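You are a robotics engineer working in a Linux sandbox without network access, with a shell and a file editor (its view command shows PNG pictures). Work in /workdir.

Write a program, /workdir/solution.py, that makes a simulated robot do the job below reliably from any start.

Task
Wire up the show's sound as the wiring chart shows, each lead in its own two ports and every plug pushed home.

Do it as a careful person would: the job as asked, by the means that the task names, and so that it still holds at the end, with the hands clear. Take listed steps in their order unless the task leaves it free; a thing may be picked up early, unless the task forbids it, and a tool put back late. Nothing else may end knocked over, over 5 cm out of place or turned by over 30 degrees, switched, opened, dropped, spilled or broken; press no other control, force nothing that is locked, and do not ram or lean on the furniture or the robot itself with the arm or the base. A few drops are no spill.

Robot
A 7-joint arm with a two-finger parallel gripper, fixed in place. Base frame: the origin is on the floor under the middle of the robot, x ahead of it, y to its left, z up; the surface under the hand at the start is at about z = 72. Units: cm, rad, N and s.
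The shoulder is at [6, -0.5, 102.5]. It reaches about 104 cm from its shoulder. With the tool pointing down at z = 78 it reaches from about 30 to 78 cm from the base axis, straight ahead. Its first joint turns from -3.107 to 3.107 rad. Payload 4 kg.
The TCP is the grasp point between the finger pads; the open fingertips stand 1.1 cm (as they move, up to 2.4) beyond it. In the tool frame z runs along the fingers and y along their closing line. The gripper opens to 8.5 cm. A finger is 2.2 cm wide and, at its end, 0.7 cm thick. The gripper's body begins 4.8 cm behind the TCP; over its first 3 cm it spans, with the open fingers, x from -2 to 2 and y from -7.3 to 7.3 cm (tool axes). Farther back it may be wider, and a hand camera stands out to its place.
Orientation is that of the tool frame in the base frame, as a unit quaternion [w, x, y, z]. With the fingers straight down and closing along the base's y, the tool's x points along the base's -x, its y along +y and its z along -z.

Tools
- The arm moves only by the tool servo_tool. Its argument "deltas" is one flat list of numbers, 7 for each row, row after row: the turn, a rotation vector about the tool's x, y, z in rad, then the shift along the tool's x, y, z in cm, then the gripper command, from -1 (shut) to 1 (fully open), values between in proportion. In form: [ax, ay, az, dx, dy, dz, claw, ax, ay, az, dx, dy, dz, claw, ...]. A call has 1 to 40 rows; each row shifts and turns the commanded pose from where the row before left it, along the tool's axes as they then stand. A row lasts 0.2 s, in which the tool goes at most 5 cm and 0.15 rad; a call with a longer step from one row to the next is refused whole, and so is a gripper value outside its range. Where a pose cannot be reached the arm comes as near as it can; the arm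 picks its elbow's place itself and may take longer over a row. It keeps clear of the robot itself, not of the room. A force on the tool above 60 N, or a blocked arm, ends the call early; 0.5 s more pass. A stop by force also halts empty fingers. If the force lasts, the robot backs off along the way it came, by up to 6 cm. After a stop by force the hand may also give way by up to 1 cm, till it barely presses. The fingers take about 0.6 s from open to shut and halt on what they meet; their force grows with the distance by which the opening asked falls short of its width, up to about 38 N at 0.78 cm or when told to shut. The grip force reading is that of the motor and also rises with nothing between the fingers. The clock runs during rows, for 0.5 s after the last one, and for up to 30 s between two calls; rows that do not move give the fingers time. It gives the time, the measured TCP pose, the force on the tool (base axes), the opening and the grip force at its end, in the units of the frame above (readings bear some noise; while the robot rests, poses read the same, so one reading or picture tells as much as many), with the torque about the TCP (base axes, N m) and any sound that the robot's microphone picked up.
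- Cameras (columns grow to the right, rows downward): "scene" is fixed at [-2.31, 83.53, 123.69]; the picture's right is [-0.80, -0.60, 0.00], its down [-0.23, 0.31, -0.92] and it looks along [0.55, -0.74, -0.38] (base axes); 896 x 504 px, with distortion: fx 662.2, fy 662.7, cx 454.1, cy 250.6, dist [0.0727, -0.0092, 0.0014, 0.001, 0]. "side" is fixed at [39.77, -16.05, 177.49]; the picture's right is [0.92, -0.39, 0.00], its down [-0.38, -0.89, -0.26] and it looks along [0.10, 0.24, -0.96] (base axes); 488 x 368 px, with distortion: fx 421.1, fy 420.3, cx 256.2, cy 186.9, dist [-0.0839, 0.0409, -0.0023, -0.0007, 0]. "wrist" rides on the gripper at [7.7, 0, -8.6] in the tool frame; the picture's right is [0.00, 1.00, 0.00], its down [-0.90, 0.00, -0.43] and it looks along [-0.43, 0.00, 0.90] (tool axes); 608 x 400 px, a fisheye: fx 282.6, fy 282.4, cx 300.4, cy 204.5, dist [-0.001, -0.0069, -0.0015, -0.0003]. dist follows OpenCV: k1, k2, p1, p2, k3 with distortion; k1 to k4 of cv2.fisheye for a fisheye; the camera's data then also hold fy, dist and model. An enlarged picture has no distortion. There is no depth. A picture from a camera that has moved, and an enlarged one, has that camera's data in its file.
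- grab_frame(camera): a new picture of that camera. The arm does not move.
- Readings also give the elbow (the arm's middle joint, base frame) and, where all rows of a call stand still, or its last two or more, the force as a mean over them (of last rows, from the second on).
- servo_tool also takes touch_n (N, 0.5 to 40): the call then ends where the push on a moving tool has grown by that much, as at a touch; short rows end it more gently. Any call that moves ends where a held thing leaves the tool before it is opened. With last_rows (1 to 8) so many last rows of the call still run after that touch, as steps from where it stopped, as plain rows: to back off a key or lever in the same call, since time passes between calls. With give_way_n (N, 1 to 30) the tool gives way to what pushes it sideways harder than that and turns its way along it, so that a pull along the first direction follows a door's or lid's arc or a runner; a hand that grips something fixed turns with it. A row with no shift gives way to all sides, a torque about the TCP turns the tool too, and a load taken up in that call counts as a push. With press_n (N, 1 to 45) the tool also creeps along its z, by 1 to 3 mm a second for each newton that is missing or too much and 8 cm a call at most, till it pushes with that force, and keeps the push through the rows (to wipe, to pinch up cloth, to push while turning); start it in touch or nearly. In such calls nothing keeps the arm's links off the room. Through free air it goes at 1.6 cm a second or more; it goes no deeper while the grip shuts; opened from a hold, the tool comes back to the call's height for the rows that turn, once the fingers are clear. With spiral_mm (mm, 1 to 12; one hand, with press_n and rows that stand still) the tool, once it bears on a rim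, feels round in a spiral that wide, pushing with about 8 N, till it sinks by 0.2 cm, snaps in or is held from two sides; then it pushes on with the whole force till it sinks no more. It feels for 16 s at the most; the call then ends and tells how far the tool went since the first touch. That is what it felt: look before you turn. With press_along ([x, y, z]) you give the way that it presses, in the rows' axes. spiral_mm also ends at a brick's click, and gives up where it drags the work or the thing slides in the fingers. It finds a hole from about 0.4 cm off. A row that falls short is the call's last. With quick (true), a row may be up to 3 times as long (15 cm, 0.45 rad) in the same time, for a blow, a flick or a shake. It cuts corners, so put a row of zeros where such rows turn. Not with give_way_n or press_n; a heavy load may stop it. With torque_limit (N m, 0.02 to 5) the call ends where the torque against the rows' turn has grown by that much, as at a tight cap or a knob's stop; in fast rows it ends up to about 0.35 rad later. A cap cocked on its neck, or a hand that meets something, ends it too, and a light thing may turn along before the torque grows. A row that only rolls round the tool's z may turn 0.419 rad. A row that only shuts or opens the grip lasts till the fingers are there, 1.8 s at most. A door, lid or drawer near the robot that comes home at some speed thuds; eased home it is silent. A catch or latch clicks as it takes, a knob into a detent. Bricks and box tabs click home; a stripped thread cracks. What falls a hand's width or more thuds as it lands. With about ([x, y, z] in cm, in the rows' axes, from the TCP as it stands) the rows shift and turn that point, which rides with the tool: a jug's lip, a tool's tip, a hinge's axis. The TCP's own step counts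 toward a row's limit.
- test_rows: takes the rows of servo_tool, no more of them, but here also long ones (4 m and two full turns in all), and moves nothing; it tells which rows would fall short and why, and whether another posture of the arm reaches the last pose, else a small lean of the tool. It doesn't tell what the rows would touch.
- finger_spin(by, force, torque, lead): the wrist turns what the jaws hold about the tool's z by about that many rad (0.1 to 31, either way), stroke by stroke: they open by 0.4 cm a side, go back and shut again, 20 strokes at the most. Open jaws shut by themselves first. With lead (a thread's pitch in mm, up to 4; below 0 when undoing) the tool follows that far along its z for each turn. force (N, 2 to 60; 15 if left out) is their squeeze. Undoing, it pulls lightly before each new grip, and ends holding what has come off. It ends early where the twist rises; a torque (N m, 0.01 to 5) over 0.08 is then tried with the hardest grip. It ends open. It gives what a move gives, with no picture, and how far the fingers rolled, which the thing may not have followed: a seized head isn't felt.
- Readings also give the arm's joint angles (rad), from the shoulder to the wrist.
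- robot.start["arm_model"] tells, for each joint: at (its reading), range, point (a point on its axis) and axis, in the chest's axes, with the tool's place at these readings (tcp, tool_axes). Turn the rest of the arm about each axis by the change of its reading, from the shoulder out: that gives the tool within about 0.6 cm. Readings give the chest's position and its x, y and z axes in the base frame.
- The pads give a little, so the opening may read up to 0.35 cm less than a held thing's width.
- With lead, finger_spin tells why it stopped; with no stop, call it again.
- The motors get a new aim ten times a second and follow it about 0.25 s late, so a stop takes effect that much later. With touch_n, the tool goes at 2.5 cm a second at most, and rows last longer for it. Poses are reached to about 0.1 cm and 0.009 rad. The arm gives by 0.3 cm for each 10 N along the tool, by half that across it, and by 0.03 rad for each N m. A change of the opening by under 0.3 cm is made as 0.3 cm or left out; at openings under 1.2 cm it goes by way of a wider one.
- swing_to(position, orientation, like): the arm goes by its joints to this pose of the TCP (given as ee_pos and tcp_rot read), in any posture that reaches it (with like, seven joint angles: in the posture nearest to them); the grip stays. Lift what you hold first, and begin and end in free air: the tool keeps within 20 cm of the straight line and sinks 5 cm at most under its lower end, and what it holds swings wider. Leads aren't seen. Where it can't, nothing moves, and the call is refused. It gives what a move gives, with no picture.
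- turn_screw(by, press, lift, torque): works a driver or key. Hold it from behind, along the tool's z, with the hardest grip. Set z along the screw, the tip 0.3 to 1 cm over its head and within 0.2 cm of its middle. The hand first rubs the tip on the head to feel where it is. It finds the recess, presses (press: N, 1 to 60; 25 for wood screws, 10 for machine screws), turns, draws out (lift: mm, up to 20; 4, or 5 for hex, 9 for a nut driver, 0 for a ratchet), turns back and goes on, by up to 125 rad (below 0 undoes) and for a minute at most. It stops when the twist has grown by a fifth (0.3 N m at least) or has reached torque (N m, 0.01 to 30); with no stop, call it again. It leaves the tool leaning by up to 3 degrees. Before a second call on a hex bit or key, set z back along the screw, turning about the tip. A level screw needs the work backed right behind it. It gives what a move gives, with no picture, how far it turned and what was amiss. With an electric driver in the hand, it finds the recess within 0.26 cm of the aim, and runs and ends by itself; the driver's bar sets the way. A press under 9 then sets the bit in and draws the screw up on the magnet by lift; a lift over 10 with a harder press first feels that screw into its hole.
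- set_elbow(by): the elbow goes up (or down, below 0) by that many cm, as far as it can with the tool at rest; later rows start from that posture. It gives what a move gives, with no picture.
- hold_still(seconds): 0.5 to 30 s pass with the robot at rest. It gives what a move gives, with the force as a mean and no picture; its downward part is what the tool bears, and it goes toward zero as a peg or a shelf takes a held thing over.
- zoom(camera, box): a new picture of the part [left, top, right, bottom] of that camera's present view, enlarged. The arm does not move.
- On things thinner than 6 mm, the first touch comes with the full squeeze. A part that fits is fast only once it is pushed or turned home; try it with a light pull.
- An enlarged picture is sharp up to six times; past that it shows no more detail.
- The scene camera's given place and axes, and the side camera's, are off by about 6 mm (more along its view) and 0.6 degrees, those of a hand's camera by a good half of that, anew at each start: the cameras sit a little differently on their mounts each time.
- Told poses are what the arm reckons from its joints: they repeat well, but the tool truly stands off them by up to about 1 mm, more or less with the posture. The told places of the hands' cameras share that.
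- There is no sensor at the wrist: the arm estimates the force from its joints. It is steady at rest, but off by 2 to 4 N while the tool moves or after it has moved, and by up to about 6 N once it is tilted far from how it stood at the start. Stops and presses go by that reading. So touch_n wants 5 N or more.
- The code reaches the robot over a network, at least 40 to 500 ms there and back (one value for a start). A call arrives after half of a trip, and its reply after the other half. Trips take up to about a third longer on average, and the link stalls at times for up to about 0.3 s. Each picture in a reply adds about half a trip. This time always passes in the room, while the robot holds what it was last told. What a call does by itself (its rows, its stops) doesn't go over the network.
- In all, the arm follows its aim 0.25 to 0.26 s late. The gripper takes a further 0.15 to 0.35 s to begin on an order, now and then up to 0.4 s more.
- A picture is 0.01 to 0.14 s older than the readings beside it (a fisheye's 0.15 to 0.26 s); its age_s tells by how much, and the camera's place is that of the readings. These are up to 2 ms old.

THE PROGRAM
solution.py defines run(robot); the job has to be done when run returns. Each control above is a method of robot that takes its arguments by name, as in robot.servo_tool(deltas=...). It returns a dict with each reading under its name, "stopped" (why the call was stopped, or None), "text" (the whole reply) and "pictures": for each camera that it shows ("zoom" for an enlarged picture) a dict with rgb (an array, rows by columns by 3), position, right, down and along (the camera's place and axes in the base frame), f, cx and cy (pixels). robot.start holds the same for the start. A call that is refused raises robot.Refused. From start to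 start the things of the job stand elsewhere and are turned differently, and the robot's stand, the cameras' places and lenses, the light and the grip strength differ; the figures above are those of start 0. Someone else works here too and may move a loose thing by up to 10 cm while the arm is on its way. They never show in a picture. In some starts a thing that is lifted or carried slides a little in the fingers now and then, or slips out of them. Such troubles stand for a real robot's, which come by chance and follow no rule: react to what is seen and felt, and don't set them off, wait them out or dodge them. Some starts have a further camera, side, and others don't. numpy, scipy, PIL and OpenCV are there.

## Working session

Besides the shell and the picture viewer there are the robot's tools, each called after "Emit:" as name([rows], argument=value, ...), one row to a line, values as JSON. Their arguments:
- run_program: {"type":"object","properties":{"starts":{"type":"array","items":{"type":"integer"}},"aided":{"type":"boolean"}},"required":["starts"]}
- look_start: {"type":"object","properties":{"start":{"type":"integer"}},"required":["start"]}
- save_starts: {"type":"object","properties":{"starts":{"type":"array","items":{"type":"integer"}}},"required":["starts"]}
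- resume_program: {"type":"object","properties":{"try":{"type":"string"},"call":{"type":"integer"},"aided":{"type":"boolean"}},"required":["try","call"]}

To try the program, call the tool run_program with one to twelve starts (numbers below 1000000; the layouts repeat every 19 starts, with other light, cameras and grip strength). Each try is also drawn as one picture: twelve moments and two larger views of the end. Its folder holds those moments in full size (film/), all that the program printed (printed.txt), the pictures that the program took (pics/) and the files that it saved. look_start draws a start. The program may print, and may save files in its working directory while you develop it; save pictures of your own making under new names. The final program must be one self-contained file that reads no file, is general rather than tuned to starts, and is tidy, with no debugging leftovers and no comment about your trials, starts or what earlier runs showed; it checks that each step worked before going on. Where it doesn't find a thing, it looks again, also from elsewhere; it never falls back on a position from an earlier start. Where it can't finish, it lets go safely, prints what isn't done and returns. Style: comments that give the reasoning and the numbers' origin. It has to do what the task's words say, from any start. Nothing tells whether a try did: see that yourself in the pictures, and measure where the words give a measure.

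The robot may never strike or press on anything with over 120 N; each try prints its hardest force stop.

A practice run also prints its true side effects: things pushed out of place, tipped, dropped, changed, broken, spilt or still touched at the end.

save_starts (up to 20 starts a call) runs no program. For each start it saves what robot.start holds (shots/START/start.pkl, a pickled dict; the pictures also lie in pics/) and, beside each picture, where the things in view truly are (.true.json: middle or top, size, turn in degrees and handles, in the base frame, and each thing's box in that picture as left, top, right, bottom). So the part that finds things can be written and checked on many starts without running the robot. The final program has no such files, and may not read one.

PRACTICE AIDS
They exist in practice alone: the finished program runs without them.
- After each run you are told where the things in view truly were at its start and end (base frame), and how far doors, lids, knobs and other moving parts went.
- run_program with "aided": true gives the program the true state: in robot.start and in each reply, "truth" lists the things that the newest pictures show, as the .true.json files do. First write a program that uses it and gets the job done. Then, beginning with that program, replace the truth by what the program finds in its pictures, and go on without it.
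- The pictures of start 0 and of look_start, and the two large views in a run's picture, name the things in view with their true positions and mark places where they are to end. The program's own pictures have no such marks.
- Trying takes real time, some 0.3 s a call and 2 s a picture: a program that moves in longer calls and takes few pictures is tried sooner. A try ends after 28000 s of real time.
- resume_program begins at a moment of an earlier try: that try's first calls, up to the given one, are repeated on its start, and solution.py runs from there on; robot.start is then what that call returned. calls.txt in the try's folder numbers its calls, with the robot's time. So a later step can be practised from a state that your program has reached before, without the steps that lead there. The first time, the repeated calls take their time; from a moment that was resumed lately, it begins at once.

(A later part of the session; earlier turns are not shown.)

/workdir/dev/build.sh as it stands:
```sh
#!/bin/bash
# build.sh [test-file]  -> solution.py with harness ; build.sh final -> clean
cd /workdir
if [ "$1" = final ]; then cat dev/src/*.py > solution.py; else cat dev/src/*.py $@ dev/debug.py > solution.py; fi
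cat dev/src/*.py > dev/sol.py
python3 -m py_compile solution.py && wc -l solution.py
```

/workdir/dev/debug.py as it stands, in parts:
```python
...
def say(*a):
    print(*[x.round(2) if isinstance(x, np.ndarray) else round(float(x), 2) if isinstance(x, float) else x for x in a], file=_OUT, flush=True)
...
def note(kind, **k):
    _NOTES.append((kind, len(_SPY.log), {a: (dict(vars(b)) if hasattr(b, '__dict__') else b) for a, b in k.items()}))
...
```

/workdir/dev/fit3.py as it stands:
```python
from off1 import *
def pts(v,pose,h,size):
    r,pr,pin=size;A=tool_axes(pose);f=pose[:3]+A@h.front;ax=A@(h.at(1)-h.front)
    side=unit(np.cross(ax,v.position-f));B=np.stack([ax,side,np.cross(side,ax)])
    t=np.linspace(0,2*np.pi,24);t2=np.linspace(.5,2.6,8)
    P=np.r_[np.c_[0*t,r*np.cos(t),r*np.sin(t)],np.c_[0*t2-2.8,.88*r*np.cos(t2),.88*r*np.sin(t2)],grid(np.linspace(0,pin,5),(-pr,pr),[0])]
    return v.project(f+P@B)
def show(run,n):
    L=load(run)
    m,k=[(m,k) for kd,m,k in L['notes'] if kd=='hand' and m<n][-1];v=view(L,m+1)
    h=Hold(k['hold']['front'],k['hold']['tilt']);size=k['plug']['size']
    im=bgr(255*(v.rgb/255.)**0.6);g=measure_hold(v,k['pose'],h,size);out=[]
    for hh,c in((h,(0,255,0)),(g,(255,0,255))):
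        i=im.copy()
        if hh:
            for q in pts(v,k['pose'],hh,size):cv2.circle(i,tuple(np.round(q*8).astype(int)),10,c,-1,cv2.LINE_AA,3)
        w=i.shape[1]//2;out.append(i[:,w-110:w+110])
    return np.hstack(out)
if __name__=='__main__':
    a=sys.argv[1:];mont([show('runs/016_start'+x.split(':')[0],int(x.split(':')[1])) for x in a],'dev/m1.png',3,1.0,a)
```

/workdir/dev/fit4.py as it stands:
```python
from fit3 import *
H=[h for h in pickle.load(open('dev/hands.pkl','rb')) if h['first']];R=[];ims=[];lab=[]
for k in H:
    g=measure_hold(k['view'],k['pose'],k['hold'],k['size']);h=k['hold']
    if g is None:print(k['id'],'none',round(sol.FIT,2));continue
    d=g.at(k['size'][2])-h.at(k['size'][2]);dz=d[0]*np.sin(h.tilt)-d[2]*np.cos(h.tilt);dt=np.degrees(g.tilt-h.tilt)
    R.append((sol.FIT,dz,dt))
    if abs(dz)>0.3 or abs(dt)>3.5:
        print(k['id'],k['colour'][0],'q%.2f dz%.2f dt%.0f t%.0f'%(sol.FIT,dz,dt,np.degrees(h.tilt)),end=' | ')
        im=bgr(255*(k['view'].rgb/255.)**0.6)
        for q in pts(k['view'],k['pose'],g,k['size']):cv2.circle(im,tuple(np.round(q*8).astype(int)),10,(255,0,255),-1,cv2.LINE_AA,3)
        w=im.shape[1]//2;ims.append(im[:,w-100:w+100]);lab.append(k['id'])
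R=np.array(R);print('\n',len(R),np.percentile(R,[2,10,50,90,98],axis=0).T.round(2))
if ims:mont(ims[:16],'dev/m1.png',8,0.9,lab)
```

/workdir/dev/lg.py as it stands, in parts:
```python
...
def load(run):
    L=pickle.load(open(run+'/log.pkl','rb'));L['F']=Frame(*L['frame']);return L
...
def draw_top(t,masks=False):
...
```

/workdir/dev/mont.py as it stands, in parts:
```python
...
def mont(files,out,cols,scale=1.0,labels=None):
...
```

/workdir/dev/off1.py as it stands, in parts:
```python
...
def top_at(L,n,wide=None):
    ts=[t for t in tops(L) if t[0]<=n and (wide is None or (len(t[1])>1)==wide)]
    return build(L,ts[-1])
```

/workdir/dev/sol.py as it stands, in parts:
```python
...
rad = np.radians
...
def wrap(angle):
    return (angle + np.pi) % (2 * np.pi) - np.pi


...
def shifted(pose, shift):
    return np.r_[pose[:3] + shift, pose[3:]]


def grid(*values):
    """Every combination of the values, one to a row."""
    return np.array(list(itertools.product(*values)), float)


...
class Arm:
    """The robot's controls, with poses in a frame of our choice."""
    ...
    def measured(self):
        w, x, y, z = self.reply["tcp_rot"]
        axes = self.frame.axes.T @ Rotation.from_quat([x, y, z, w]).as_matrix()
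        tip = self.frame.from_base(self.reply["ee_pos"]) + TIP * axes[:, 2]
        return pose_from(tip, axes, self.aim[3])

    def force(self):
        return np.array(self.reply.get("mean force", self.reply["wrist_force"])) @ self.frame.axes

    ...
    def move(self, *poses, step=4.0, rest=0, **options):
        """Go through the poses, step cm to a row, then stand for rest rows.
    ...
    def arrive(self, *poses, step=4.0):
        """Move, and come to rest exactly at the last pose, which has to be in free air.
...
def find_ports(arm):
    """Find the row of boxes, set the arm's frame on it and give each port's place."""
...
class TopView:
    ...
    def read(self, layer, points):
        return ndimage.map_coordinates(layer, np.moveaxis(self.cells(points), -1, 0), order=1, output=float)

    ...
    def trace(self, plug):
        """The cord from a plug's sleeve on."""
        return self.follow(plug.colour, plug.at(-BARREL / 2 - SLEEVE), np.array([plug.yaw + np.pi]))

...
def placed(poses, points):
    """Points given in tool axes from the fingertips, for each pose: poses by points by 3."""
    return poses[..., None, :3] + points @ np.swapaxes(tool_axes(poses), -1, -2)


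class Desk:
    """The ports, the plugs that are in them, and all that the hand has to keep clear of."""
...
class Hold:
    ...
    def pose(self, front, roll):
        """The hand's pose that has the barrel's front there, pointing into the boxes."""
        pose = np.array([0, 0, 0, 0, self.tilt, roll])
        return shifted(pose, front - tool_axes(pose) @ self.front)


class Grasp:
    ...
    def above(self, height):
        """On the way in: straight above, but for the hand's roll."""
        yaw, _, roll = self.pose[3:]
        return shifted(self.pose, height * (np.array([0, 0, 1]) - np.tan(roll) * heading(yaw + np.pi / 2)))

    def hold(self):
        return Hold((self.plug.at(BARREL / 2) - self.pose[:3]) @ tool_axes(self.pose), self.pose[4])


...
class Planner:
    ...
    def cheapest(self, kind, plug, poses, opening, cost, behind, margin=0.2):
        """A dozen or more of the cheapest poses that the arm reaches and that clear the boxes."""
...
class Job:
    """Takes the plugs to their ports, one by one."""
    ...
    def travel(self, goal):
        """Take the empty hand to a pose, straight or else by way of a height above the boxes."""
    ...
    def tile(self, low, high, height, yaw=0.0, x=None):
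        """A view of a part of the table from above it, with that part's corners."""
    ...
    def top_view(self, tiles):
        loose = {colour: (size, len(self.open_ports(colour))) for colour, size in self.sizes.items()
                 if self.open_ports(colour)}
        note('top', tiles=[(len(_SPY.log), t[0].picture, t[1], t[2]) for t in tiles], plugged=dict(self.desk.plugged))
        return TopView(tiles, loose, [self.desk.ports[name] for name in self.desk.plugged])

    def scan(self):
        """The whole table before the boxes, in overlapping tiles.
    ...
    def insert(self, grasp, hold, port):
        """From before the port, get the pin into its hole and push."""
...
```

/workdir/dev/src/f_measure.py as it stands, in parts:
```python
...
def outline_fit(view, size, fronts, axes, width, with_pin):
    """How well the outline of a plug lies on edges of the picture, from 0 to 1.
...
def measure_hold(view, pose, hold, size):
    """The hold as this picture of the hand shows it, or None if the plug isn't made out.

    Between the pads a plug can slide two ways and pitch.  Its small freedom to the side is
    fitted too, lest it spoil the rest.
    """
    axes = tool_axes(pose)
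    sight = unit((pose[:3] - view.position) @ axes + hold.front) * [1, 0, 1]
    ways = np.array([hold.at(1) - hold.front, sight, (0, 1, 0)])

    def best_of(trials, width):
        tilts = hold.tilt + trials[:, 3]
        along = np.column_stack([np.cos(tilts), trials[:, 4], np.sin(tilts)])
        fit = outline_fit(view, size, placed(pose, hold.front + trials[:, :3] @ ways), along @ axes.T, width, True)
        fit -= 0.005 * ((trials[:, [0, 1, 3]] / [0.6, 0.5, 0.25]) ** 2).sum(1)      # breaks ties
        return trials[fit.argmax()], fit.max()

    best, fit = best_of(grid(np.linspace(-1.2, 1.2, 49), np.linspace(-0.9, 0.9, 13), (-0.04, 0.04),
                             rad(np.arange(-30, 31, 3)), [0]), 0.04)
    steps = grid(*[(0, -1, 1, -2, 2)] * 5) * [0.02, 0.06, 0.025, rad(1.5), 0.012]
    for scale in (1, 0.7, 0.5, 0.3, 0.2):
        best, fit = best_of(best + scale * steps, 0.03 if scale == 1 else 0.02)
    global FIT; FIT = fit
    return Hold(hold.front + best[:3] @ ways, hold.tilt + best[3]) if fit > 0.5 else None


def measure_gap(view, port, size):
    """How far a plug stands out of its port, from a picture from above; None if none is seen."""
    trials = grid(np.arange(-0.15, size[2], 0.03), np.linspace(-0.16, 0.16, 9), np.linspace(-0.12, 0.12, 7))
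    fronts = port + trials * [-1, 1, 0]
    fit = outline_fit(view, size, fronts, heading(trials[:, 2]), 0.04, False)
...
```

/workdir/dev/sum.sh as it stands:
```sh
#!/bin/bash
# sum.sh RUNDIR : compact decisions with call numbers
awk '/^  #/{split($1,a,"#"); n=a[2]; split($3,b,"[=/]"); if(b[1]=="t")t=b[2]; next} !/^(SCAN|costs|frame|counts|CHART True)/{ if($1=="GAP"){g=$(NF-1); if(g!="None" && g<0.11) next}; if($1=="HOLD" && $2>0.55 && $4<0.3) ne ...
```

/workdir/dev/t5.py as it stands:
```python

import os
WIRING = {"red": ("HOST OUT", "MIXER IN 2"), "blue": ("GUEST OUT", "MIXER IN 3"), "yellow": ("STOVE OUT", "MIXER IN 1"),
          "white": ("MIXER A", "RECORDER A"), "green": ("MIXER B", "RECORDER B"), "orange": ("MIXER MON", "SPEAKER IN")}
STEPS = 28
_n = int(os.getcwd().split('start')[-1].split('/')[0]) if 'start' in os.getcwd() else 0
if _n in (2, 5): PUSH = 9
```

View /workdir/dev/m1.png

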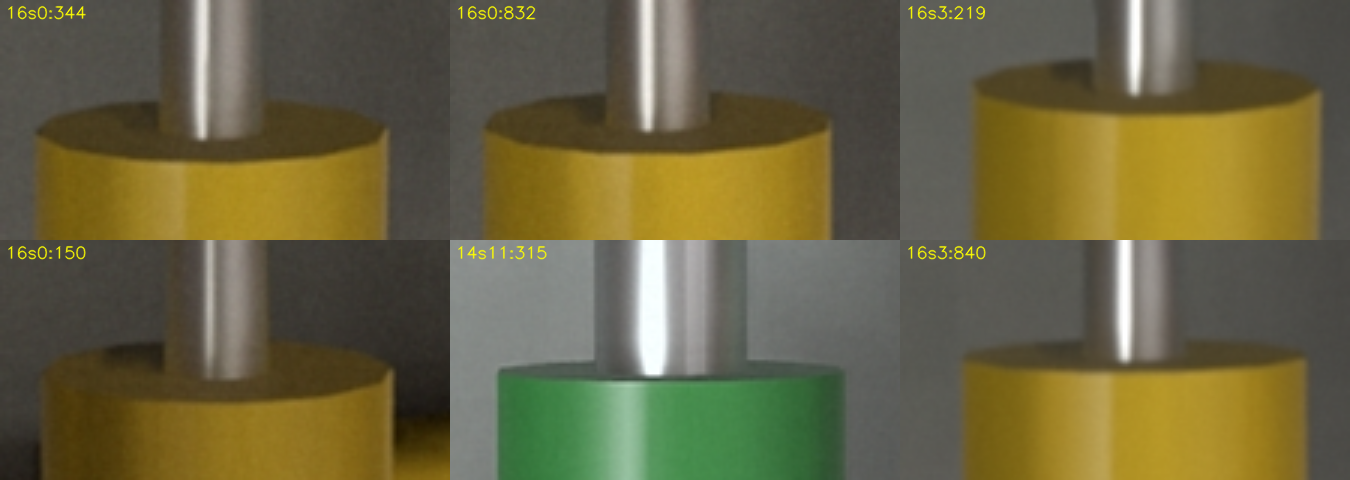

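```bash
cd /workdir; python3 - <<'E'
p='dev/src/f_measure.py';s=open(p).read()
a=s.index("    def best_of(");b=s.index("    global FIT; FIT = fit\n")
s=s[:a]+'''    def best_of(trials, width):
        """The best of each row of trials, and its fit."""
        tried = trials.reshape(-1, 5)
        tilts = hold.tilt + tried[:, 3]
        along = np.column_stack([np.cos(tilts), tried[:, 4], np.sin(tilts)])
        fit = outline_fit(view, size, placed(pose, hold.front + tried[:, :3] @ ways), along @ axes.T, width, True)
        # In doubt, the plug has neither pitched nor slid.
        fit -= 0.02 * np.minimum(np.abs(tried[:, 3]) / 0.1, 1) + 0.02 * (tried[:, :2] ** 2).sum(1)
        fit = fit.reshape(trials.shape[:2])
        return trials[np.arange(len(fit)), fit.argmax(1)], fit.max(1)

    # Only a sharp fit tells the pitches apart, so each is fitted by itself.
    pitches = grid([0], [0], [0], rad(np.arange(-30, 31, 2)), [0])
    best, _ = best_of(pitches[:, None] + grid(np.linspace(-1.2, 1.2, 49), np.linspace(-0.9, 0.9, 10), (-0.04, 0.04),
                                              [0], [0]), 0.04)
    steps = grid(*[(0, -1, 1)] * 5) * [0.03, 0.12, 0.03, rad(0.5), 0.015]
    for scale in (1, 1, 0.7, 0.5, 0.3):
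        best, fits = best_of(best[:, None] + scale * steps, 0.02)
    best, fit = best[fits.argmax()], fits.max()
'''+s[b:]
open(p,'w').write(s)
E
dev/build.sh dev/t5.py; time python3 dev/fit4.py; for s in 3 9 11; do echo == $s; dev/sum.sh runs/016_start$s 120| grep -v -E 'HOLD|PUTBACK|NOSNAP|held like|find the hole'; done
```

```text
1702 solution.py
16s0:451 o q0.76 dz0.50 dt-5 t17 | 16s0:488 o q0.76 dz0.35 dt-3 t17 | 16s2:881 y q0.54 dz-0.18 dt4 t20 | 16s3:625 w q0.74 dz0.32 dt-1 t17 | 16s3:840 y q0.65 dz-0.19 dt5 t17 | 16s9:327 y q0.66 dz-0.12 dt4 t17 | 14s3:220 y q0.62 dz-0.49 dt22 t14 | 14s3:548 w q0.51 dz-0.32 dt4 t14 | 14s11:315 g q0.66 dz-0.40 dt9 t14 | 14s11:349 g q0.69 dz-0.38 dt9 t14 | 14s11:535 o q0.80 dz0.34 dt-3 t14 | 
 149 [[ 0.57  0.62  0.68  0.77  0.8 ]
 [-0.32 -0.11 -0.04  0.05  0.32]
 [-2.26 -0.06  0.3   1.25  5.54]]
== 3
#63 t77 GRASP green RECORDER B [-5.5 -6.1] [-5.6 -6.6 0.5] [83.6 17 -6] 2.4 cost 0.3
#93 t118 GRASP green MIXER B [-3.6 -11.9] [-3.7 -12.4 0.6] [70.6 13 -12] 2.4 cost 1.6
#120 t154 GRASP yellow STOVE OUT [-5.6 14.3] [-5.4 14.8 0.5] [-101.3 13 9] 2.2 cost 2.0
#147 t193 SHIFT barrel yellow [-2.3 13.3] -77.5 at [-2.2 13.3 0.6] [103.4 0 -28] behind 0.0 cost 1.3 by [-6 1] 15.0
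#175 t234 GRASP yellow MIXER IN 1 [-7.3 14.1] [-7.2 14.6 0.3] [-96.5 17 0] 2.2 cost 0.7
#211 t304 GRASP yellow MIXER IN 1 [-6.5 13.5] [-6.6 14.0 0.3] [-81.8 17 0] 2.2 cost 1.2
#243 t366 SHIFT barrel yellow [-5.9 13.5] -77.3 at [-5.8 13.5 0.1] [102.7 0 -8] behind 0.0 cost 0.3 by [-2 0] 15.0
#270 t404 SHIFT barrel yellow [-7.5 13.3] -83.5 at [-7.6 13.4 -0.0] [96.7 0 0] behind 0.0 cost 0.9 by [-1 2] 15.0
#292 t434 SHIFT barrel yellow [-7.5 14.8] -84.0 at [-7.5 15.5 -0.0] [95.0 0 0] behind 0.7 cost 1.2 by [-2 1] 15.0
#318 t470 GRASP red HOST OUT [-11.6 11.8] [-11.7 12.3 0.3] [-72.5 17 0] 2.2 cost 0.1
#347 t511 GRASP red MIXER IN 2 [-16.3 13.8] [-16.3 14.3 0.5] [-91.9 17 -6] 2.2 cost 1.2
#383 t583 SHIFT barrel red [-15.9 13.4] -106.1 at [-15.8 13.4 0.2] [73.1 0 12] behind 0.0 cost 0.4 by [2 -2] 45.0
#409 t619 GRASP red MIXER IN 2 [-13.5 10.9] [-13.5 11.4 0.3] [-85.4 17 0] 2.2 cost 0.3
#441 t667 GRASP orange SPEAKER IN [-17.5 -7.7] [-17.7 -8.1 0.2] [63.0 13 0] 2.4 cost 0.3
#478 t723 GRASP orange MIXER MON [-13.1 -10.8] [-13.3 -11.2 0.5] [52.5 13 -9] 2.4 cost 0.8
#517 t785 GRASP blue GUEST OUT [-23 8.1] [-22.8 8.6 0.3] [-100.4 17 0] 2.2 cost 1.3
#553 t838 GRASP blue MIXER IN 3 [-19.2 8.7] [-19.1 9.2 0.3] [-99.4 17 0] 2.2 cost 0.8
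#584 t886 GRASP white RECORDER A [-23.8 -14.0] [-23.5 -14.5 0.6] [118.5 20 6] 2.4 cost 1.0
#599 t907 TROUBLE the fingers are 0.3 cm apart, not 1.4
#617 t933 GRASP white RECORDER A [-19.6 -14.7] [-19.4 -15.1 0.6] [118.6 17 9] 2.4 cost 0.5
#647 t976 GRASP white MIXER A [-25.7 -14.0] [-25.5 -14.4 0.6] [119.2 17 9] 2.4 cost 1.0
#676 t1019 SHIFT cord yellow [-6.0 13.5] -85.6 at [-6.3 16.9 0.0] [99.4 0 -5] behind 3.4 cost 2.1 by [-2 2] 0.0
#698 t1052 GRASP yellow MIXER IN 1 [-7.6 15.4] [-7.6 15.9 0.3] [-87.5 17 0] 2.2 cost 1.7
#730 t1114 SHIFT cord yellow [-7.1 15.4] -80.9 at [-7.6 19.3 -0.0] [101.0 0 0] behind 3.9 cost 1.6 by [-2 1] 0.0
#735 t1127 TROUBLE a finger came down on something
#748 t1143 SHIFT barrel yellow [-6.6 15.2] -85.3 at [-6.6 15.9 0.0] [94.6 0 -4] behind 0.7 cost 2.0 by [-2 1] 15.0
#773 t1178 SHIFT cord yellow [-7.4 15.7] -88.3 at [-12.8 27.1 -0.0] [142.6 0 0] behind 13.4 cost 2.5 by [-7 -8] 0.0
#797 t1218 GRASP yellow MIXER IN 1 [-2.6 14.0] [-3.0 14.3 0.5] [-39.8 17 6] 2.2 cost 0.5
#832 t1283 GRASP yellow MIXER IN 1 [-2.6 14.0] [-3.0 14.3 0.5] [-37.5 17 6] 2.2 cost 2.0
== 9
#64 t87 GRASP green RECORDER B [-5.5 -4.3] [-5.5 -4.8 0.6] [94.4 17 -9] 2.4 cost 0.5
#90 t129 TROUBLE no hold on the green lead is found
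#102 t144 TROUBLE no hold on the green lead is found
#112 t157 TROUBLE no hold on the green lead is found
#129 t182 TROUBLE no hold on the green lead is found
#138 t194 TROUBLE no hold on the green lead is found
#154 t216 TROUBLE no hold on the green lead is found
#167 t235 GRASP yellow STOVE OUT [-6.6 8.0] [-6.4 8.5 0.5] [-113.0 13 9] 2.2 cost 1.1
#194 t280 SHIFT barrel yellow [-3.4 7.4] -91.4 at [-3.4 7.3 0.4] [88.4 0 -20] behind 0.0 cost 0.7 by [-5 -5] 0.0
#216 t318 GRASP yellow MIXER IN 1 [-8.4 3.3] [-8.3 3.8 0.3] [-93.9 17 0] 2.2 cost 0.0
#260 t404 GRASP yellow MIXER IN 1 [-8.4 3.7] [-8.4 4.2 0.3] [-85.9 17 0] 2.2 cost 1.3
#293 t474 SHIFT barrel yellow [-8.4 3.9] -82.6 at [-8.4 3.9 -0.0] [-81.7 0 0] behind 0.0 cost 0.3 by [0 -2] 0.0
#319 t516 GRASP yellow MIXER IN 1 [-8.5 2.3] [-8.6 2.8 0.3] [-79.5 17 0] 2.2 cost 1.8
#346 t560 GRASP red HOST OUT [-14.9 8.0] [-14.8 8.5 0.3] [-102.8 17 0] 2.2 cost 0.2
#378 t615 GRASP red MIXER IN 2 [-11.2 11.1] [-11.2 11.6 0.3] [-98.4 17 0] 2.2 cost 0.2
#406 t662 GRASP orange SPEAKER IN [-15.3 -10.4] [-15.0 -10.8 0.3] [115.0 17 0] 2.4 cost 0.0
#421 t690 GAP SPEAKER IN 0.1 0.774031
#426 t716 REAR False
#431 t722 GAP SPEAKER IN 0.1 0.702866
#436 t746 REAR False
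#442 t754 GAP SPEAKER IN 0.1 0.710358
#459 t780 GRASP orange MIXER MON [-11.1 -10.4] [-11.0 -10.9 0.3] [101.2 17 0] 2.4 cost 0.0
#487 t829 GRASP blue GUEST OUT [-23.6 13.1] [-23.5 13.6 0.3] [-101.7 17 0] 2.2 cost 0.4
#516 t876 GRASP blue MIXER IN 3 [-20.3 14.1] [-20.3 14.6 0.3] [-87.7 17 0] 2.2 cost 0.1
#543 t921 GRASP white RECORDER A [-25.2 -3.8] [-25.3 -4.3 0.3] [81.2 17 0] 2.4 cost 0.0
#572 t968 GRASP white MIXER A [-21.3 -5.7] [-21.3 -6.2 0.3] [92.8 17 0] 2.4 cost 0.0
#602 t1018 SHIFT barrel green [-2.2 -8.8] 74.7 at [-2.3 -8.7 0.7] [76.5 0 -28] behind 0.0 cost 1.3 by [-6 0] 0.0
#626 t1058 GRASP green MIXER B [-8.1 -9.2] [-8.1 -9.7 0.3] [80.8 17 0] 2.4 cost 0.4
#654 t1104 GAP MIXER IN 1 0.1 0.755522
#659 t1128 REAR False
== 11
#61 t59 GRASP green RECORDER B [-5.7 -14.2] [-5.5 -14.7 0.6] [108.9 13 -12] 2.4 cost 1.2
#88 t96 SHIFT barrel green [-2.3 -13.6] 87.6 at [-2.2 -13.4 0.7] [-89.5 0 28] behind 0.0 cost 1.2 by [-6 0] 0.0
#114 t132 GRASP green MIXER B [-8.4 -13.5] [-8.3 -14.0 0.3] [91.3 17 0] 2.4 cost 0.0
#146 t176 GRASP yellow STOVE OUT [-6.2 15.5] [-6.1 16.0 0.5] [-104.5 13 9] 2.2 cost 0.7
#174 t213 SHIFT barrel yellow [-2.7 14.5] -94.1 at [-2.5 14.5 0.5] [-93.7 0 24] behind 0.0 cost 1.0 by [-5 -9] 0.0
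#197 t247 GRASP yellow MIXER IN 1 [-7.4 5.9] [-7.4 6.4 0.3] [-88.9 17 0] 2.2 cost 0.0
#230 t293 GRASP red HOST OUT [-15.5 12.4] [-15.6 12.9 0.5] [-83.4 17 6] 2.2 cost 0.4
#263 t338 GRASP red MIXER IN 2 [-10.9 14.0] [-11.0 14.5 0.3] [-69.8 17 0] 2.2 cost 0.1
#268 t344 BACKOUT
#290 t373 GRASP blue GUEST OUT [-15.0 4.3] [-15.0 4.8 0.3] [-91.9 17 0] 2.2 cost 0.0
#322 t416 GRASP blue MIXER IN 3 [-11.4 3.5] [-11.3 4.0 0.3] [-96.8 17 0] 2.2 cost 0.0
#350 t454 SHIFT barrel orange [-12.3 -15.4] 78.5 at [-12.2 -15.5 0.8] [80.0 7 28] behind 0.0 cost 1.6 by [2 -1] -15.0
#373 t484 GRASP orange SPEAKER IN [-14.1 -15.4] [-14.2 -15.9 0.3] [71.5 17 0] 2.4 cost 0.0
#407 t528 GRASP orange MIXER MON [-10.5 -17.9] [-10.6 -18.4 0.6] [78.2 17 -9] 2.4 cost 0.5
#437 t568 GRASP white RECORDER A [-23.1 -5.4] [-23.0 -5.9 0.3] [100.5 17 0] 2.4 cost 0.2
#469 t612 GRASP white MIXER A [-19.5 -4.4] [-19.5 -4.9 0.3] [99.6 17 0] 2.4 cost 0.1
real	1m45.145s
user	1m25.715s
sys	0m20.938s
```

```bash
cd /workdir; grep -E 'GAP|REAR|NOSNAP' runs/016_start2/debug.txt | head -40 | awk '{printf "%s; ", $0}' | sed -E 's/([0-9]\.[0-9]{2})[0-9]+/\1/g; s/  +/ /g'; echo; grep -B7 -m2 'REAR' runs/016_start2/debug.txt | sed -E 's/q=\[[^]]*\]//; s/  +/ /g' | cut -c1-330
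python3 - <<'E'
import sys;sys.path.insert(0,'dev')
from off1 import *
ims=[];lab=[]
for s,n,y in ((3,243,20),(3,676,20),(3,797,20),(9,90,-14),(1,525,20),(1,573,20)):
    t=top_at(load('runs/016_start%d'%s),n,True);im=draw_top(t);c=t.px(np.array([0,y,0]))[0];ims.append(im[:,max(c-280,0):c+280]);lab.append('%d:%d'%(s,n))
mont(ims,'dev/m1.png',3,0.85,lab)
E
```

```text
NOSNAP [-1.15 0.05 -0.06]; GAP RECORDER B 1.17 0.77; REAR True; GAP RECORDER B 0.06 0.71; NOSNAP [-1.24 0.05 -0.04]; GAP MIXER B 1.23 0.74; REAR True; GAP MIXER B 0.03 0.68; NOSNAP [-0.73 0.09 -0.1 ]; GAP STOVE OUT 0.69 0.82; REAR False; GAP STOVE OUT 0.51 0.82; REAR False; GAP STOVE OUT 0.48 0.82; NOSNAP [-1.27 -0.21 0.15]; NOSNAP [-1.31 0.05 -0.47]; NOSNAP [-1.41 0.22 -0.24]; NOSNAP [-1.18 0.08 -0.03]; GAP SPEAKER IN 1.2 0.84; REAR True; GAP SPEAKER IN 0.03 0.81; NOSNAP [-1.21 0.06 -0.07]; GAP MIXER MON 1.2 0.85; REAR True; GAP MIXER MON 0.03 0.82; NOSNAP [-0.48 0.34 -0.41]; GAP HOST OUT 0.54 0.76; REAR False; GAP HOST OUT 0.48 0.74; REAR False; GAP HOST OUT 0.36 0.73; NOSNAP [-0.39 0.06 -0.3 ]; GAP MIXER IN 2 0.42 0.78; REAR True; GAP MIXER IN 2 0.06 0.76; NOSNAP [-0.45 0.19 -0.24]; GAP GUEST OUT 0.51 0.69; REAR False; GAP GUEST OUT 0.42 0.68; REAR False; 
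 #73 servo t=97/106 [-11.91 -25.05 16.04] [-0. 10. -0.] F[-2. 1. 2.] o=2.81 
 #74 zoom
GAP RECORDER B 1.17 0.77478886
 #76 servo t=99/109 [ -7.71 -25.06 9.72] [-0. 22. -0.] F[-2. -0. 3.] o=2.21 
 #77 servo t=101/110 [ -5.11 -25.07 3.24] [-0. 22. -0.] F[-3. -0. 5.] o=2.21 
 #78 servo t=103/113 [ -5.13 -25.05 3.22] [-0. 22. -0.] F[-3. -0. 5.] o=0.73 
 #79 servo t=115/142 [ -4.09 -24.99 3.41] [-0. 6. 0.] F[-14. 1. 6.] o=0.73 {'press_n': 45, 'spiral_mm': 3} the tool went since the first touch: [0.04, -1.64, 0.35] | heard: snap | stopped in row 3: it sank and bears again, or is held from two sides; the commanded pose is now the measured one
REAR True
--
 #132 servo t=190/229 [-11.94 -7.36 16.09] [ 0. 10. -0.] F[-2. -0. 2.] o=2.76 
 #133 zoom
GAP MIXER B 1.23 0.7429106
 #135 servo t=192/231 [-7.8 -7.37 9.76] [-0. 22. -0.] F[-1. -1. 3.] o=2.16 
 #136 servo t=194/232 [-5.21 -7.35 3.28] [-0. 22. -0.] F[-2. -1. 3.] o=2.16 
 #137 servo t=196/234 [-5.2 -7.32 3.29] [-0. 22. -0.] F[-2. -1. 3.] o=0.73 
 #138 servo t=206/261 [-3.81 -7.37 3.09] [ 1. 11. -2.] F[-13. 0. 4.] o=0.75 {'press_n': 45, 'spiral_mm': 3} the tool went since the first touch: [0.06, -1.8, 0.02] | heard: snap | stopped in row 3: it sank and bears again, or is held from two sides; the commanded pose is now the measured one
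REAR True
```

View /workdir/dev/m1.png

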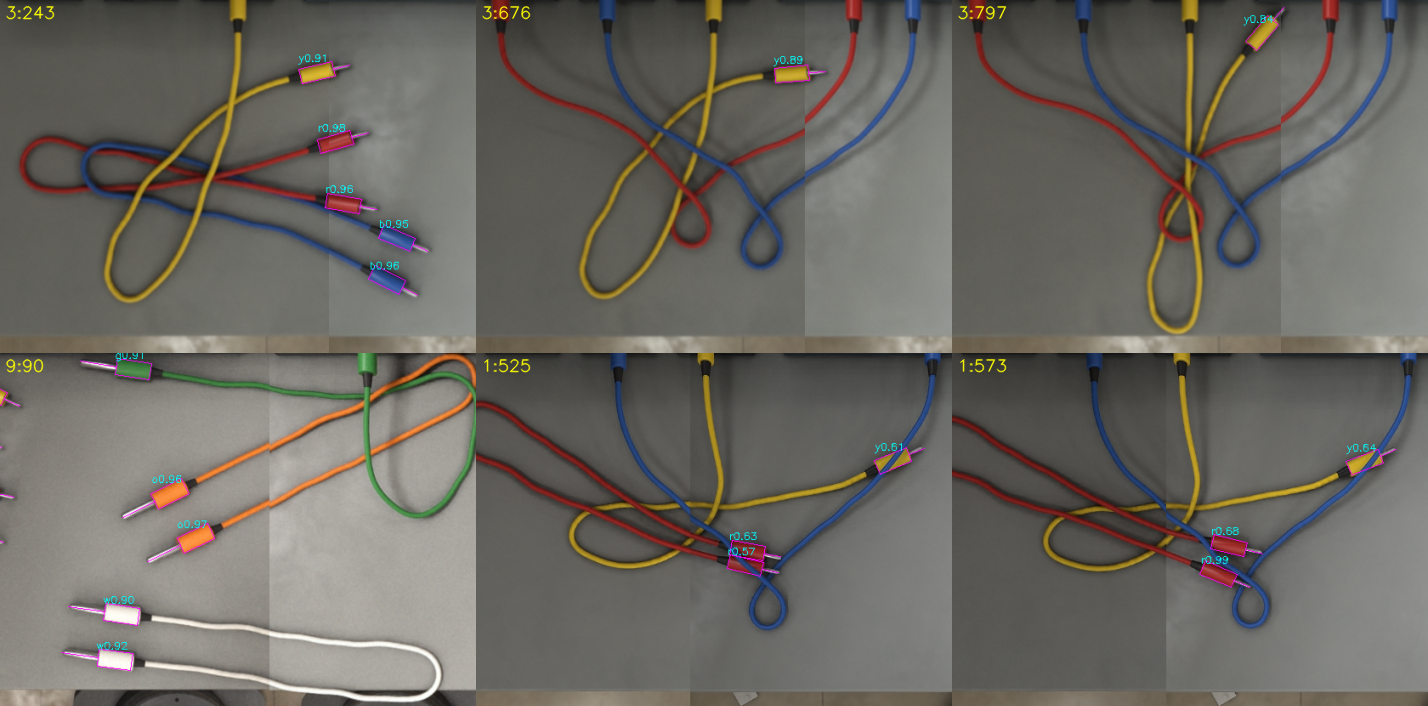

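```bash
cd /workdir; f(){ sed -E 's/q=\[[^]]*\]//; s/  +/ /g; s/; the commanded.*//; s/the tool went since the first touch//; s/stopped in row 3//' | cut -c1-260; }; grep -B2 'REAR False' runs/016_start2/debug.txt | grep -v -E 'REAR|^--' | head -12| f; echo; grep -B3 -A0 -m1 'NOSNAP \[ *0\.0' runs/016_start1/debug.txt | f; grep -h 'GAP HOST' runs/016_start1/debug.txt; echo; cat runs/016_start{0,1,3,9,11}/debug.txt | grep "'press_n': 32" | sed -E 's/.*spiral_mm.: ([0-9])\}/\1/; s/the tool went since the first touch: \[[^]]*\]//; s/; the commanded.*//' | sort | uniq -c; cat runs/016_start{0,1,3,9,11}/debug.txt | grep "'press_n': 32" | grep snap | sed -E 's/.*t=([0-9]+)[^[]*\[[^]]*\] \[ *[-0-9.]+ +([-0-9.]+).*/\2/' | sort -n | tr '\n' ' '
```

```text
 #176 servo t=259/321 [-4.64 20.01 3.21] [ 0. 22. -0.] F[-2. 0. 5.] o=0.73 
 #177 servo t=276/369 [-4.6 19.95 3.29] [ 0. 21. -1.] F[-9. 2. 3.] o=0.65 {'press_n': 45, 'spiral_mm': 3} : [-0.2, -0.07, 0.15]
 #187 servo t=289/381 [-4.44 20.09 3.18] [ 0. 22. 0.] F[-4. 2. 4.] o=0.68 
 #188 servo t=306/425 [-4.52 20.19 2.91] [ 0. 21. 0.] F[-10. -1. 2.] o=0.65 {'press_n': 45, 'spiral_mm': 3} : [0.03, 0.03, -0.23]
 #515 servo t=848/1187 [-4.4 36.44 3.44] [ 0. 22. 30.] F[-2. 2. 2.] o=0.73 
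 #516 servo t=856/1207 [-4.32 35.89 3.88] [ 0. 21. 29.] F[-10. 0. 4.] o=0.39 {'press_n': 45, 'spiral_mm': 3} : [-0.54, -0.08, 0.5]
 #526 servo t=869/1219 [-4.31 36.38 3.36] [ 0. 22. 30.] F[-1. 1. 3.] o=0.75 
 #527 servo t=886/1264 [-4.22 36.57 3.06] [ 0. 22. 30.] F[-10. -0. 3.] o=0.73 {'press_n': 45, 'spiral_mm': 3} : [0.1, -0.11, -0.21]
 #604 servo t=1024/1462 [-4.43 28.18 3.21] [-0. 22. 10.] F[-3. -1. 3.] o=0.73 
 #605 servo t=1042/1501 [-4.41 28.27 3.37] [ 0. 21. 9.] F[-10. -2. 4.] o=0.73 {'press_n': 45, 'spiral_mm': 3} : [0.07, -0.04, 0.15]
 #615 servo t=1055/1513 [-4.33 28.15 3.14] [-0. 22. 10.] F[-3. -0. 1.] o=0.73 
 #616 servo t=1072/1556 [-4.19 28.35 2.99] [ 0. 21. 10.] F[-10. -1. 2.] o=0.68 {'press_n': 45, 'spiral_mm': 3} : [0.09, -0.16, -0.11]

HOLD 0.6634479 change 0.03 tilt 17.05 [1.82 0. 0.54]
 #611 servo t=1138/1438 [-3.56 35.8 3.88] [-0. 17. 35.] F[-2. 3. -2.] o=1.20 
 #612 servo t=1145/1453 [-1.84 36.07 3.68] [ 0. 7. 33.] F[-16. 1. 1.] o=1.20 {'press_n': 32, 'spiral_mm': 3} : [1.51, 0.23, -0.16] | : it sank and bears again, or is held from two sides
NOSNAP [ 0.03 0.4 -0.6 ]
GAP HOST OUT 0.27 0.7086457
GAP HOST OUT 0.06 0.69529384

     22 3 
     56 3  | heard: snap | stopped in row 3: it sank and bears again, or is held from two sides
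      1 3  | stopped in row 3: it sank and bears again, or is held from two sides
      4 6 
      3 6  | heard: snap | stopped in row 3: it sank and bears again, or is held from two sides
0. 2. 3. 3. 3. 3. 3. 3. 3. 4. 4. 4. 5. 6. 6. 6. 6. 6. 7. 7. 7. 7. 7. 7. 7. 7. 7. 7. 7. 7. 7. 7. 7. 7. 7. 7. 7. 7. 7. 7. 7. 7. 7. 8. 8. 8. 8. 8. 8. 8. 9. 11. 11. 11. 12. 12. 13. 15. 18. 
```

```bash
cd /workdir; cat > dev/t6.py <<'E'

def run(robot):
    n = _n // 19
    on_cord, push = n % 2, (0.2, 0.55)[n // 2 % 2]
    arm = Arm(robot)
    ports = find_ports(arm); note('ports', ports=ports)
    job = Job(arm, Desk(ports), WIRING)
    top = job.scan()
    for colour in ('green', 'yellow'):
        plug = max([p for p in top.plugs if p.colour == colour], key=lambda p: p.middle[0])
        def near(m):
            t = job.top_view([job.tile(m[:2] - 6.5, m[:2] + 6.5, 27, 0)])
            return t, max([p for p in t.plugs if p.colour == colour], key=lambda p: p.middle[0])
        t, plug = near(plug.middle)
        for _ in range(2):
            at = t.trace(plug)[4] if on_cord else plug.middle
            c = grid((0, 1), rad([0, 3, 6, 9]), (-0.6, -0.3, 0, 0.3, 0.6, 0.9))
            poses = np.column_stack([at[0] - c[:, 2], np.full(len(c), at[1]), np.full(len(c), 2 * at[2] - push), c[:, 0] * np.pi, c[:, 1] * (1 - 2 * c[:, 0]), 0 * c[:, 0]])
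            gs = job.planner.cheapest('stroke', plug, poses, 0.0, 6 * c[:, 1] + c[:, 2] + 1, c[:, 0], margin=0.05)
            if not gs:
                say('RES none', colour); break
            g = min(gs, key=lambda g: g.cost)
            arm.opening = 0.0
            job.travel(g.above(7)); arm.arrive(g.above(1.6), step=2.5); arm.move(g.pose, step=0.6, rest=2)
            z, f = arm.measured()[2], arm.force()[2]
            arm.move(shifted(g.pose, (-3.5, 0, 0)), step=0.4, rest=1)
            z2 = arm.measured()[2]
            arm.aim = arm.measured(); arm.move(shifted(arm.aim, (0, 0, 7)), step=2)
            t, p2 = near(plug.middle)
            say('RES', colour, 'cord' if on_cord else 'barrel', push, 'at', at[0], 'tip', g.pose[0], np.degrees(wrap(g.pose[3:5])), 'z', np.array([g.pose[2], z, z2]), 'F', f, 'x', plug.middle[0], '->', p2.middle[0], 'turn', np.degrees(wrap(p2.yaw - plug.yaw)))
            plug = p2
E
dev/build.sh dev/t5.py dev/t6.py
```

```text
1733 solution.py
```

Emit:
run_program(starts=[9,28,47,66])

```text
start 9: the program ran to its end; ended at 130 s after 87 calls; force stops 0; side effects: none; picture: runs/017_start9/film.png
truly, at the start (base frame, cm): red lead middle [53.9, 41.6, 72.3]; red plug middle [48.5, 27.4, 72.6], turned 114.0 degrees; red plug middle [52.2, 26.5, 72.6], turned 145.0 degrees; blue lead middle [45.8, 46.2, 72.3]; blue plug middle [39.8, 32.4, 72.6], turned 155.0 degrees; blue plug middle [43.4, 31.3, 72.6], turned 117.0 degrees; yellow lead middle [60.8, 41.2, 72.3]; yellow plug middle [56.8, 27.4, 72.6], turned -20.0 degrees; yellow plug middle [60.2, 25.9, 72.6], turned 145.0 degrees; white lead middle [38.1, 0.8, 72.3]; white plug middle [38.5, 16.7, 72.7], turned 1.0 degrees; white plug middle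 [42.2, 16.2, 72.7], turned -2.0 degrees; green lead middle [59.4, 0.2, 72.5]; green plug middle [57.8, 16.2, 72.7], turned -176.0 degrees; green plug middle [62.4, 15.7, 72.7], turned 177.0 degrees; orange lead middle [56.7, -3.0, 72.4]
truly, at the end (base frame, cm): red lead middle [53.9, 41.6, 72.3]; red plug middle [48.5, 27.4, 72.6], turned 114.0 degrees; red plug middle [52.2, 26.5, 72.6], turned 145.0 degrees; blue lead middle [45.8, 46.2, 72.3]; blue plug middle [39.8, 32.4, 72.6], turned 155.0 degrees; blue plug middle [43.4, 31.3, 72.6], turned 117.0 degrees; yellow lead middle [60.3, 40.8, 72.3]; yellow plug middle [56.8, 27.3, 72.6], turned -22.0 degrees; yellow plug middle [57.5, 25.4, 72.6], turned 144.0 degrees; white lead middle [38.1, 0.8, 72.3]; white plug middle [38.5, 16.7, 72.7], turned 1.0 degrees; white plug middle [42.2, 16.2, 72.7], turned -2.0 degrees; green lead middle [59.1, 0.2, 72.5]; green plug middle [57.4, 16.2, 72.7], turned -176.0 degrees; green plug middle [61.4, 15.7, 72.7], turned 178.0 degrees; orange lead middle [56.7, -3.0, 72.4]

start 28: the program ran to its end; ended at 121 s after 86 calls; force stops 0; side effects: none; picture: runs/017_start28/film.png
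truly, at the start (base frame, cm): red lead middle [53.9, 41.6, 72.3]; red plug middle [48.5, 27.4, 72.6], turned 114.0 degrees; red plug middle [52.2, 26.5, 72.6], turned 145.0 degrees; blue lead middle [45.8, 46.2, 72.3]; blue plug middle [39.8, 32.4, 72.6], turned 155.0 degrees; blue plug middle [43.4, 31.3, 72.6], turned 117.0 degrees; yellow lead middle [60.8, 41.2, 72.3]; yellow plug middle [56.8, 27.4, 72.6], turned -20.0 degrees; yellow plug middle [60.2, 25.9, 72.6], turned 145.0 degrees; white lead middle [38.1, 0.8, 72.3]; white plug middle [38.5, 16.7, 72.7], turned 1.0 degrees; white plug middle [42.2, 16.2, 72.7], turned -2.0 degrees; green lead middle [59.4, 0.2, 72.5]; green plug middle [57.8, 16.2, 72.7], turned -176.0 degrees; green plug middle [62.4, 15.7, 72.7], turned 177.0 degrees; orange lead middle [56.7, -3.0, 72.4]
truly, at the end (base frame, cm): red lead middle [53.8, 41.6, 72.3]; red plug middle [48.5, 27.4, 72.6], turned 19.0 degrees; red plug middle [51.2, 26.8, 72.6], turned 159.0 degrees; blue lead middle [45.8, 46.2, 72.3]; blue plug middle [39.8, 32.4, 72.6], turned 155.0 degrees; blue plug middle [43.4, 31.3, 72.6], turned 117.0 degrees; yellow lead middle [58.1, 40.5, 72.3]; yellow plug middle [52.8, 27.6, 72.6], turned -24.0 degrees; yellow plug middle [53.2, 25.6, 72.6], turned -23.0 degrees; white lead middle [38.1, 0.8, 72.3]; white plug middle [38.5, 16.7, 72.7], turned 1.0 degrees; white plug middle [42.2, 16.2, 72.7], turned -2.0 degrees; green lead middle [57.1, 0.4, 72.5]; green plug middle [53.2, 15.9, 72.7], turned -168.0 degrees; green plug middle [54.8, 15.8, 72.7], turned -172.0 degrees; orange lead middle [56.6, -3.0, 72.4]

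start 47: the program ran to its end; ended at 117 s after 87 calls; force stops 0; side effects: none; picture: runs/017_start47/film.png
truly, at the start (base frame, cm): red lead middle [53.9, 41.6, 72.3]; red plug middle [48.5, 27.4, 72.6], turned 114.0 degrees; red plug middle [52.2, 26.5, 72.6], turned 145.0 degrees; blue lead middle [45.8, 46.2, 72.3]; blue plug middle [39.8, 32.4, 72.6], turned 155.0 degrees; blue plug middle [43.4, 31.3, 72.6], turned 117.0 degrees; yellow lead middle [60.8, 41.2, 72.3]; yellow plug middle [56.8, 27.4, 72.6], turned -20.0 degrees; yellow plug middle [60.2, 25.9, 72.6], turned 145.0 degrees; white lead middle [38.1, 0.8, 72.3]; white plug middle [38.5, 16.7, 72.7], turned 1.0 degrees; white plug middle [42.2, 16.2, 72.7], turned -2.0 degrees; green lead middle [59.4, 0.2, 72.5]; green plug middle [57.8, 16.2, 72.7], turned -176.0 degrees; green plug middle [62.4, 15.7, 72.7], turned 177.0 degrees; orange lead middle [56.7, -3.0, 72.4]
truly, at the end (base frame, cm): red lead middle [53.9, 41.6, 72.3]; red plug middle [48.5, 27.4, 72.6], turned 114.0 degrees; red plug middle [52.2, 26.5, 72.6], turned 145.0 degrees; blue lead middle [45.8, 46.2, 72.3]; blue plug middle [39.8, 32.4, 72.6], turned 155.0 degrees; blue plug middle [43.4, 31.3, 72.6], turned 117.0 degrees; yellow lead middle [60.1, 40.7, 72.3]; yellow plug middle [56.6, 27.1, 72.6], turned -18.0 degrees; yellow plug middle [58.3, 25.2, 72.6], turned 152.0 degrees; white lead middle [38.1, 0.8, 72.3]; white plug middle [38.5, 16.7, 72.7], turned 1.0 degrees; white plug middle [42.2, 16.2, 72.7], turned -2.0 degrees; green lead middle [58.9, 0.2, 72.5]; green plug middle [56.0, 16.1, 72.7], turned -175.0 degrees; green plug middle [61.5, 15.7, 72.7], turned 178.0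 degrees; orange lead middle [56.7, -3.0, 72.4]

start 66: the program ran to its end; ended at 120 s after 90 calls; force stops 0; side effects: none; picture: runs/017_start66/film.png
truly, at the start (base frame, cm): red lead middle [53.9, 41.6, 72.3]; red plug middle [48.5, 27.4, 72.6], turned 114.0 degrees; red plug middle [52.2, 26.5, 72.6], turned 145.0 degrees; blue lead middle [45.8, 46.2, 72.3]; blue plug middle [39.8, 32.4, 72.6], turned 155.0 degrees; blue plug middle [43.4, 31.3, 72.6], turned 117.0 degrees; yellow lead middle [60.8, 41.2, 72.3]; yellow plug middle [56.8, 27.4, 72.6], turned -20.0 degrees; yellow plug middle [60.2, 25.9, 72.6], turned 145.0 degrees; white lead middle [38.1, 0.8, 72.3]; white plug middle [38.5, 16.7, 72.7], turned 1.0 degrees; white plug middle [42.2, 16.2, 72.7], turned -2.0 degrees; green lead middle [59.4, 0.2, 72.5]; green plug middle [57.8, 16.2, 72.7], turned -176.0 degrees; green plug middle [62.4, 15.7, 72.7], turned 177.0 degrees; orange lead middle [56.7, -3.0, 72.4]
truly, at the end (base frame, cm): red lead middle [53.8, 41.6, 72.3]; red plug middle [48.5, 27.4, 72.6], turned 22.0 degrees; red plug middle [51.3, 26.8, 72.6], turned 159.0 degrees; blue lead middle [45.8, 46.2, 72.3]; blue plug middle [39.8, 32.4, 72.6], turned 155.0 degrees; blue plug middle [43.4, 31.3, 72.6], turned 117.0 degrees; yellow lead middle [58.3, 40.6, 72.3]; yellow plug middle [53.0, 27.7, 72.6], turned -26.0 degrees; yellow plug middle [53.3, 25.7, 72.6], turned -23.0 degrees; white lead middle [38.1, 0.8, 72.3]; white plug middle [38.5, 16.7, 72.7], turned 1.0 degrees; white plug middle [42.2, 16.2, 72.7], turned -2.0 degrees; green lead middle [57.2, 0.4, 72.5]; green plug middle [54.0, 16.0, 72.7], turned -173.0 degrees; green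 plug middle [55.6, 16.0, 72.7], turned -174.0 degrees; orange lead middle [56.6, -3.0, 72.4]
```

```bash
cd /workdir; grep -h -E '^RES|Error' runs/017_start*/debug.txt | sed -E 's/  +/ /g'
```

```text
RES green cord 0.2 at -1.51 tip -2.11 [0. 0.] z [0.25 0.39 0.36] F 1.93 x -1.13 -> -5.2 turn 7.72
RES green cord 0.2 at -4.81 tip -4.21 [0. 0.] z [0.25 0.35 0.35] F 3.94 x -5.2 -> -8.51 turn 5.3
RES yellow cord 0.2 at -1.57 tip -2.17 [0. 0.] z [0.25 0.36 0.35] F 1.32 x -3.22 -> -6.96 turn -3.29
RES yellow cord 0.2 at -5.14 tip -4.54 [0. 0.] z [0.25 0.35 0.34] F 2.64 x -6.96 -> -10.28 turn -3.77
RES green barrel 0.55 at -1.11 tip -2.01 [0. 0.] z [0.85 1.39 0.84] F 8.92 x -1.11 -> -1.41 turn -0.59
RES green barrel 0.55 at -1.41 tip -2.01 [0. 0.] z [0.85 1.39 0.82] F 9.3 x -1.41 -> -1.93 turn 2.25
RES yellow barrel 0.55 at -3.18 tip -2.58 [0. 0.] z [0.65 1.16 1.16] F 7.06 x -3.18 -> -4.2 turn 1.69
RES yellow barrel 0.55 at -4.2 tip -3.6 [0. 0.] z [0.65 1.16 1.14] F 5.35 x -4.2 -> -5.13 turn -1.83
RES green cord 0.55 at -1.46 tip -2.06 [0. 0.] z [-0.1 0.37 0.34] F 10.36 x -1.09 -> -4.73 turn 6.09
RES green cord 0.55 at -4.6 tip -4.0 [0. 0.] z [-0.1 0.38 0.38] F 8.85 x -4.73 -> -7.78 turn 4.64
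RES yellow cord 0.55 at -1.59 tip -2.19 [0. 0.] z [-0.1 0.38 0.37] F 8.79 x -3.23 -> -7.0 turn -7.15
RES yellow cord 0.55 at -5.02 tip -4.42 [0. 0.] z [-0.1 0.39 0.39] F 7.59 x -7.0 -> -10.17 turn -1.25
RES green barrel 0.2 at -1.14 tip -2.04 [0. 0.] z [1.2 1.4 1.38] F 3.91 x -1.14 -> -1.7 turn 1.47
RES green barrel 0.2 at -1.7 tip -2.3 [0. 0.] z [1.2 1.38 1.38] F 4.89 x -1.7 -> -2.07 turn 2.32
RES yellow barrel 0.2 at -3.24 tip -2.64 [0. 0.] z [1. 1.18 1.15] F 3.15 x -3.24 -> -4.67 turn -4.28
RES yellow barrel 0.2 at -4.67 tip -4.07 [0. 0.] z [1. 1.18 1.13] F 2.78 x -4.67 -> -5.95 turn -0.67
```

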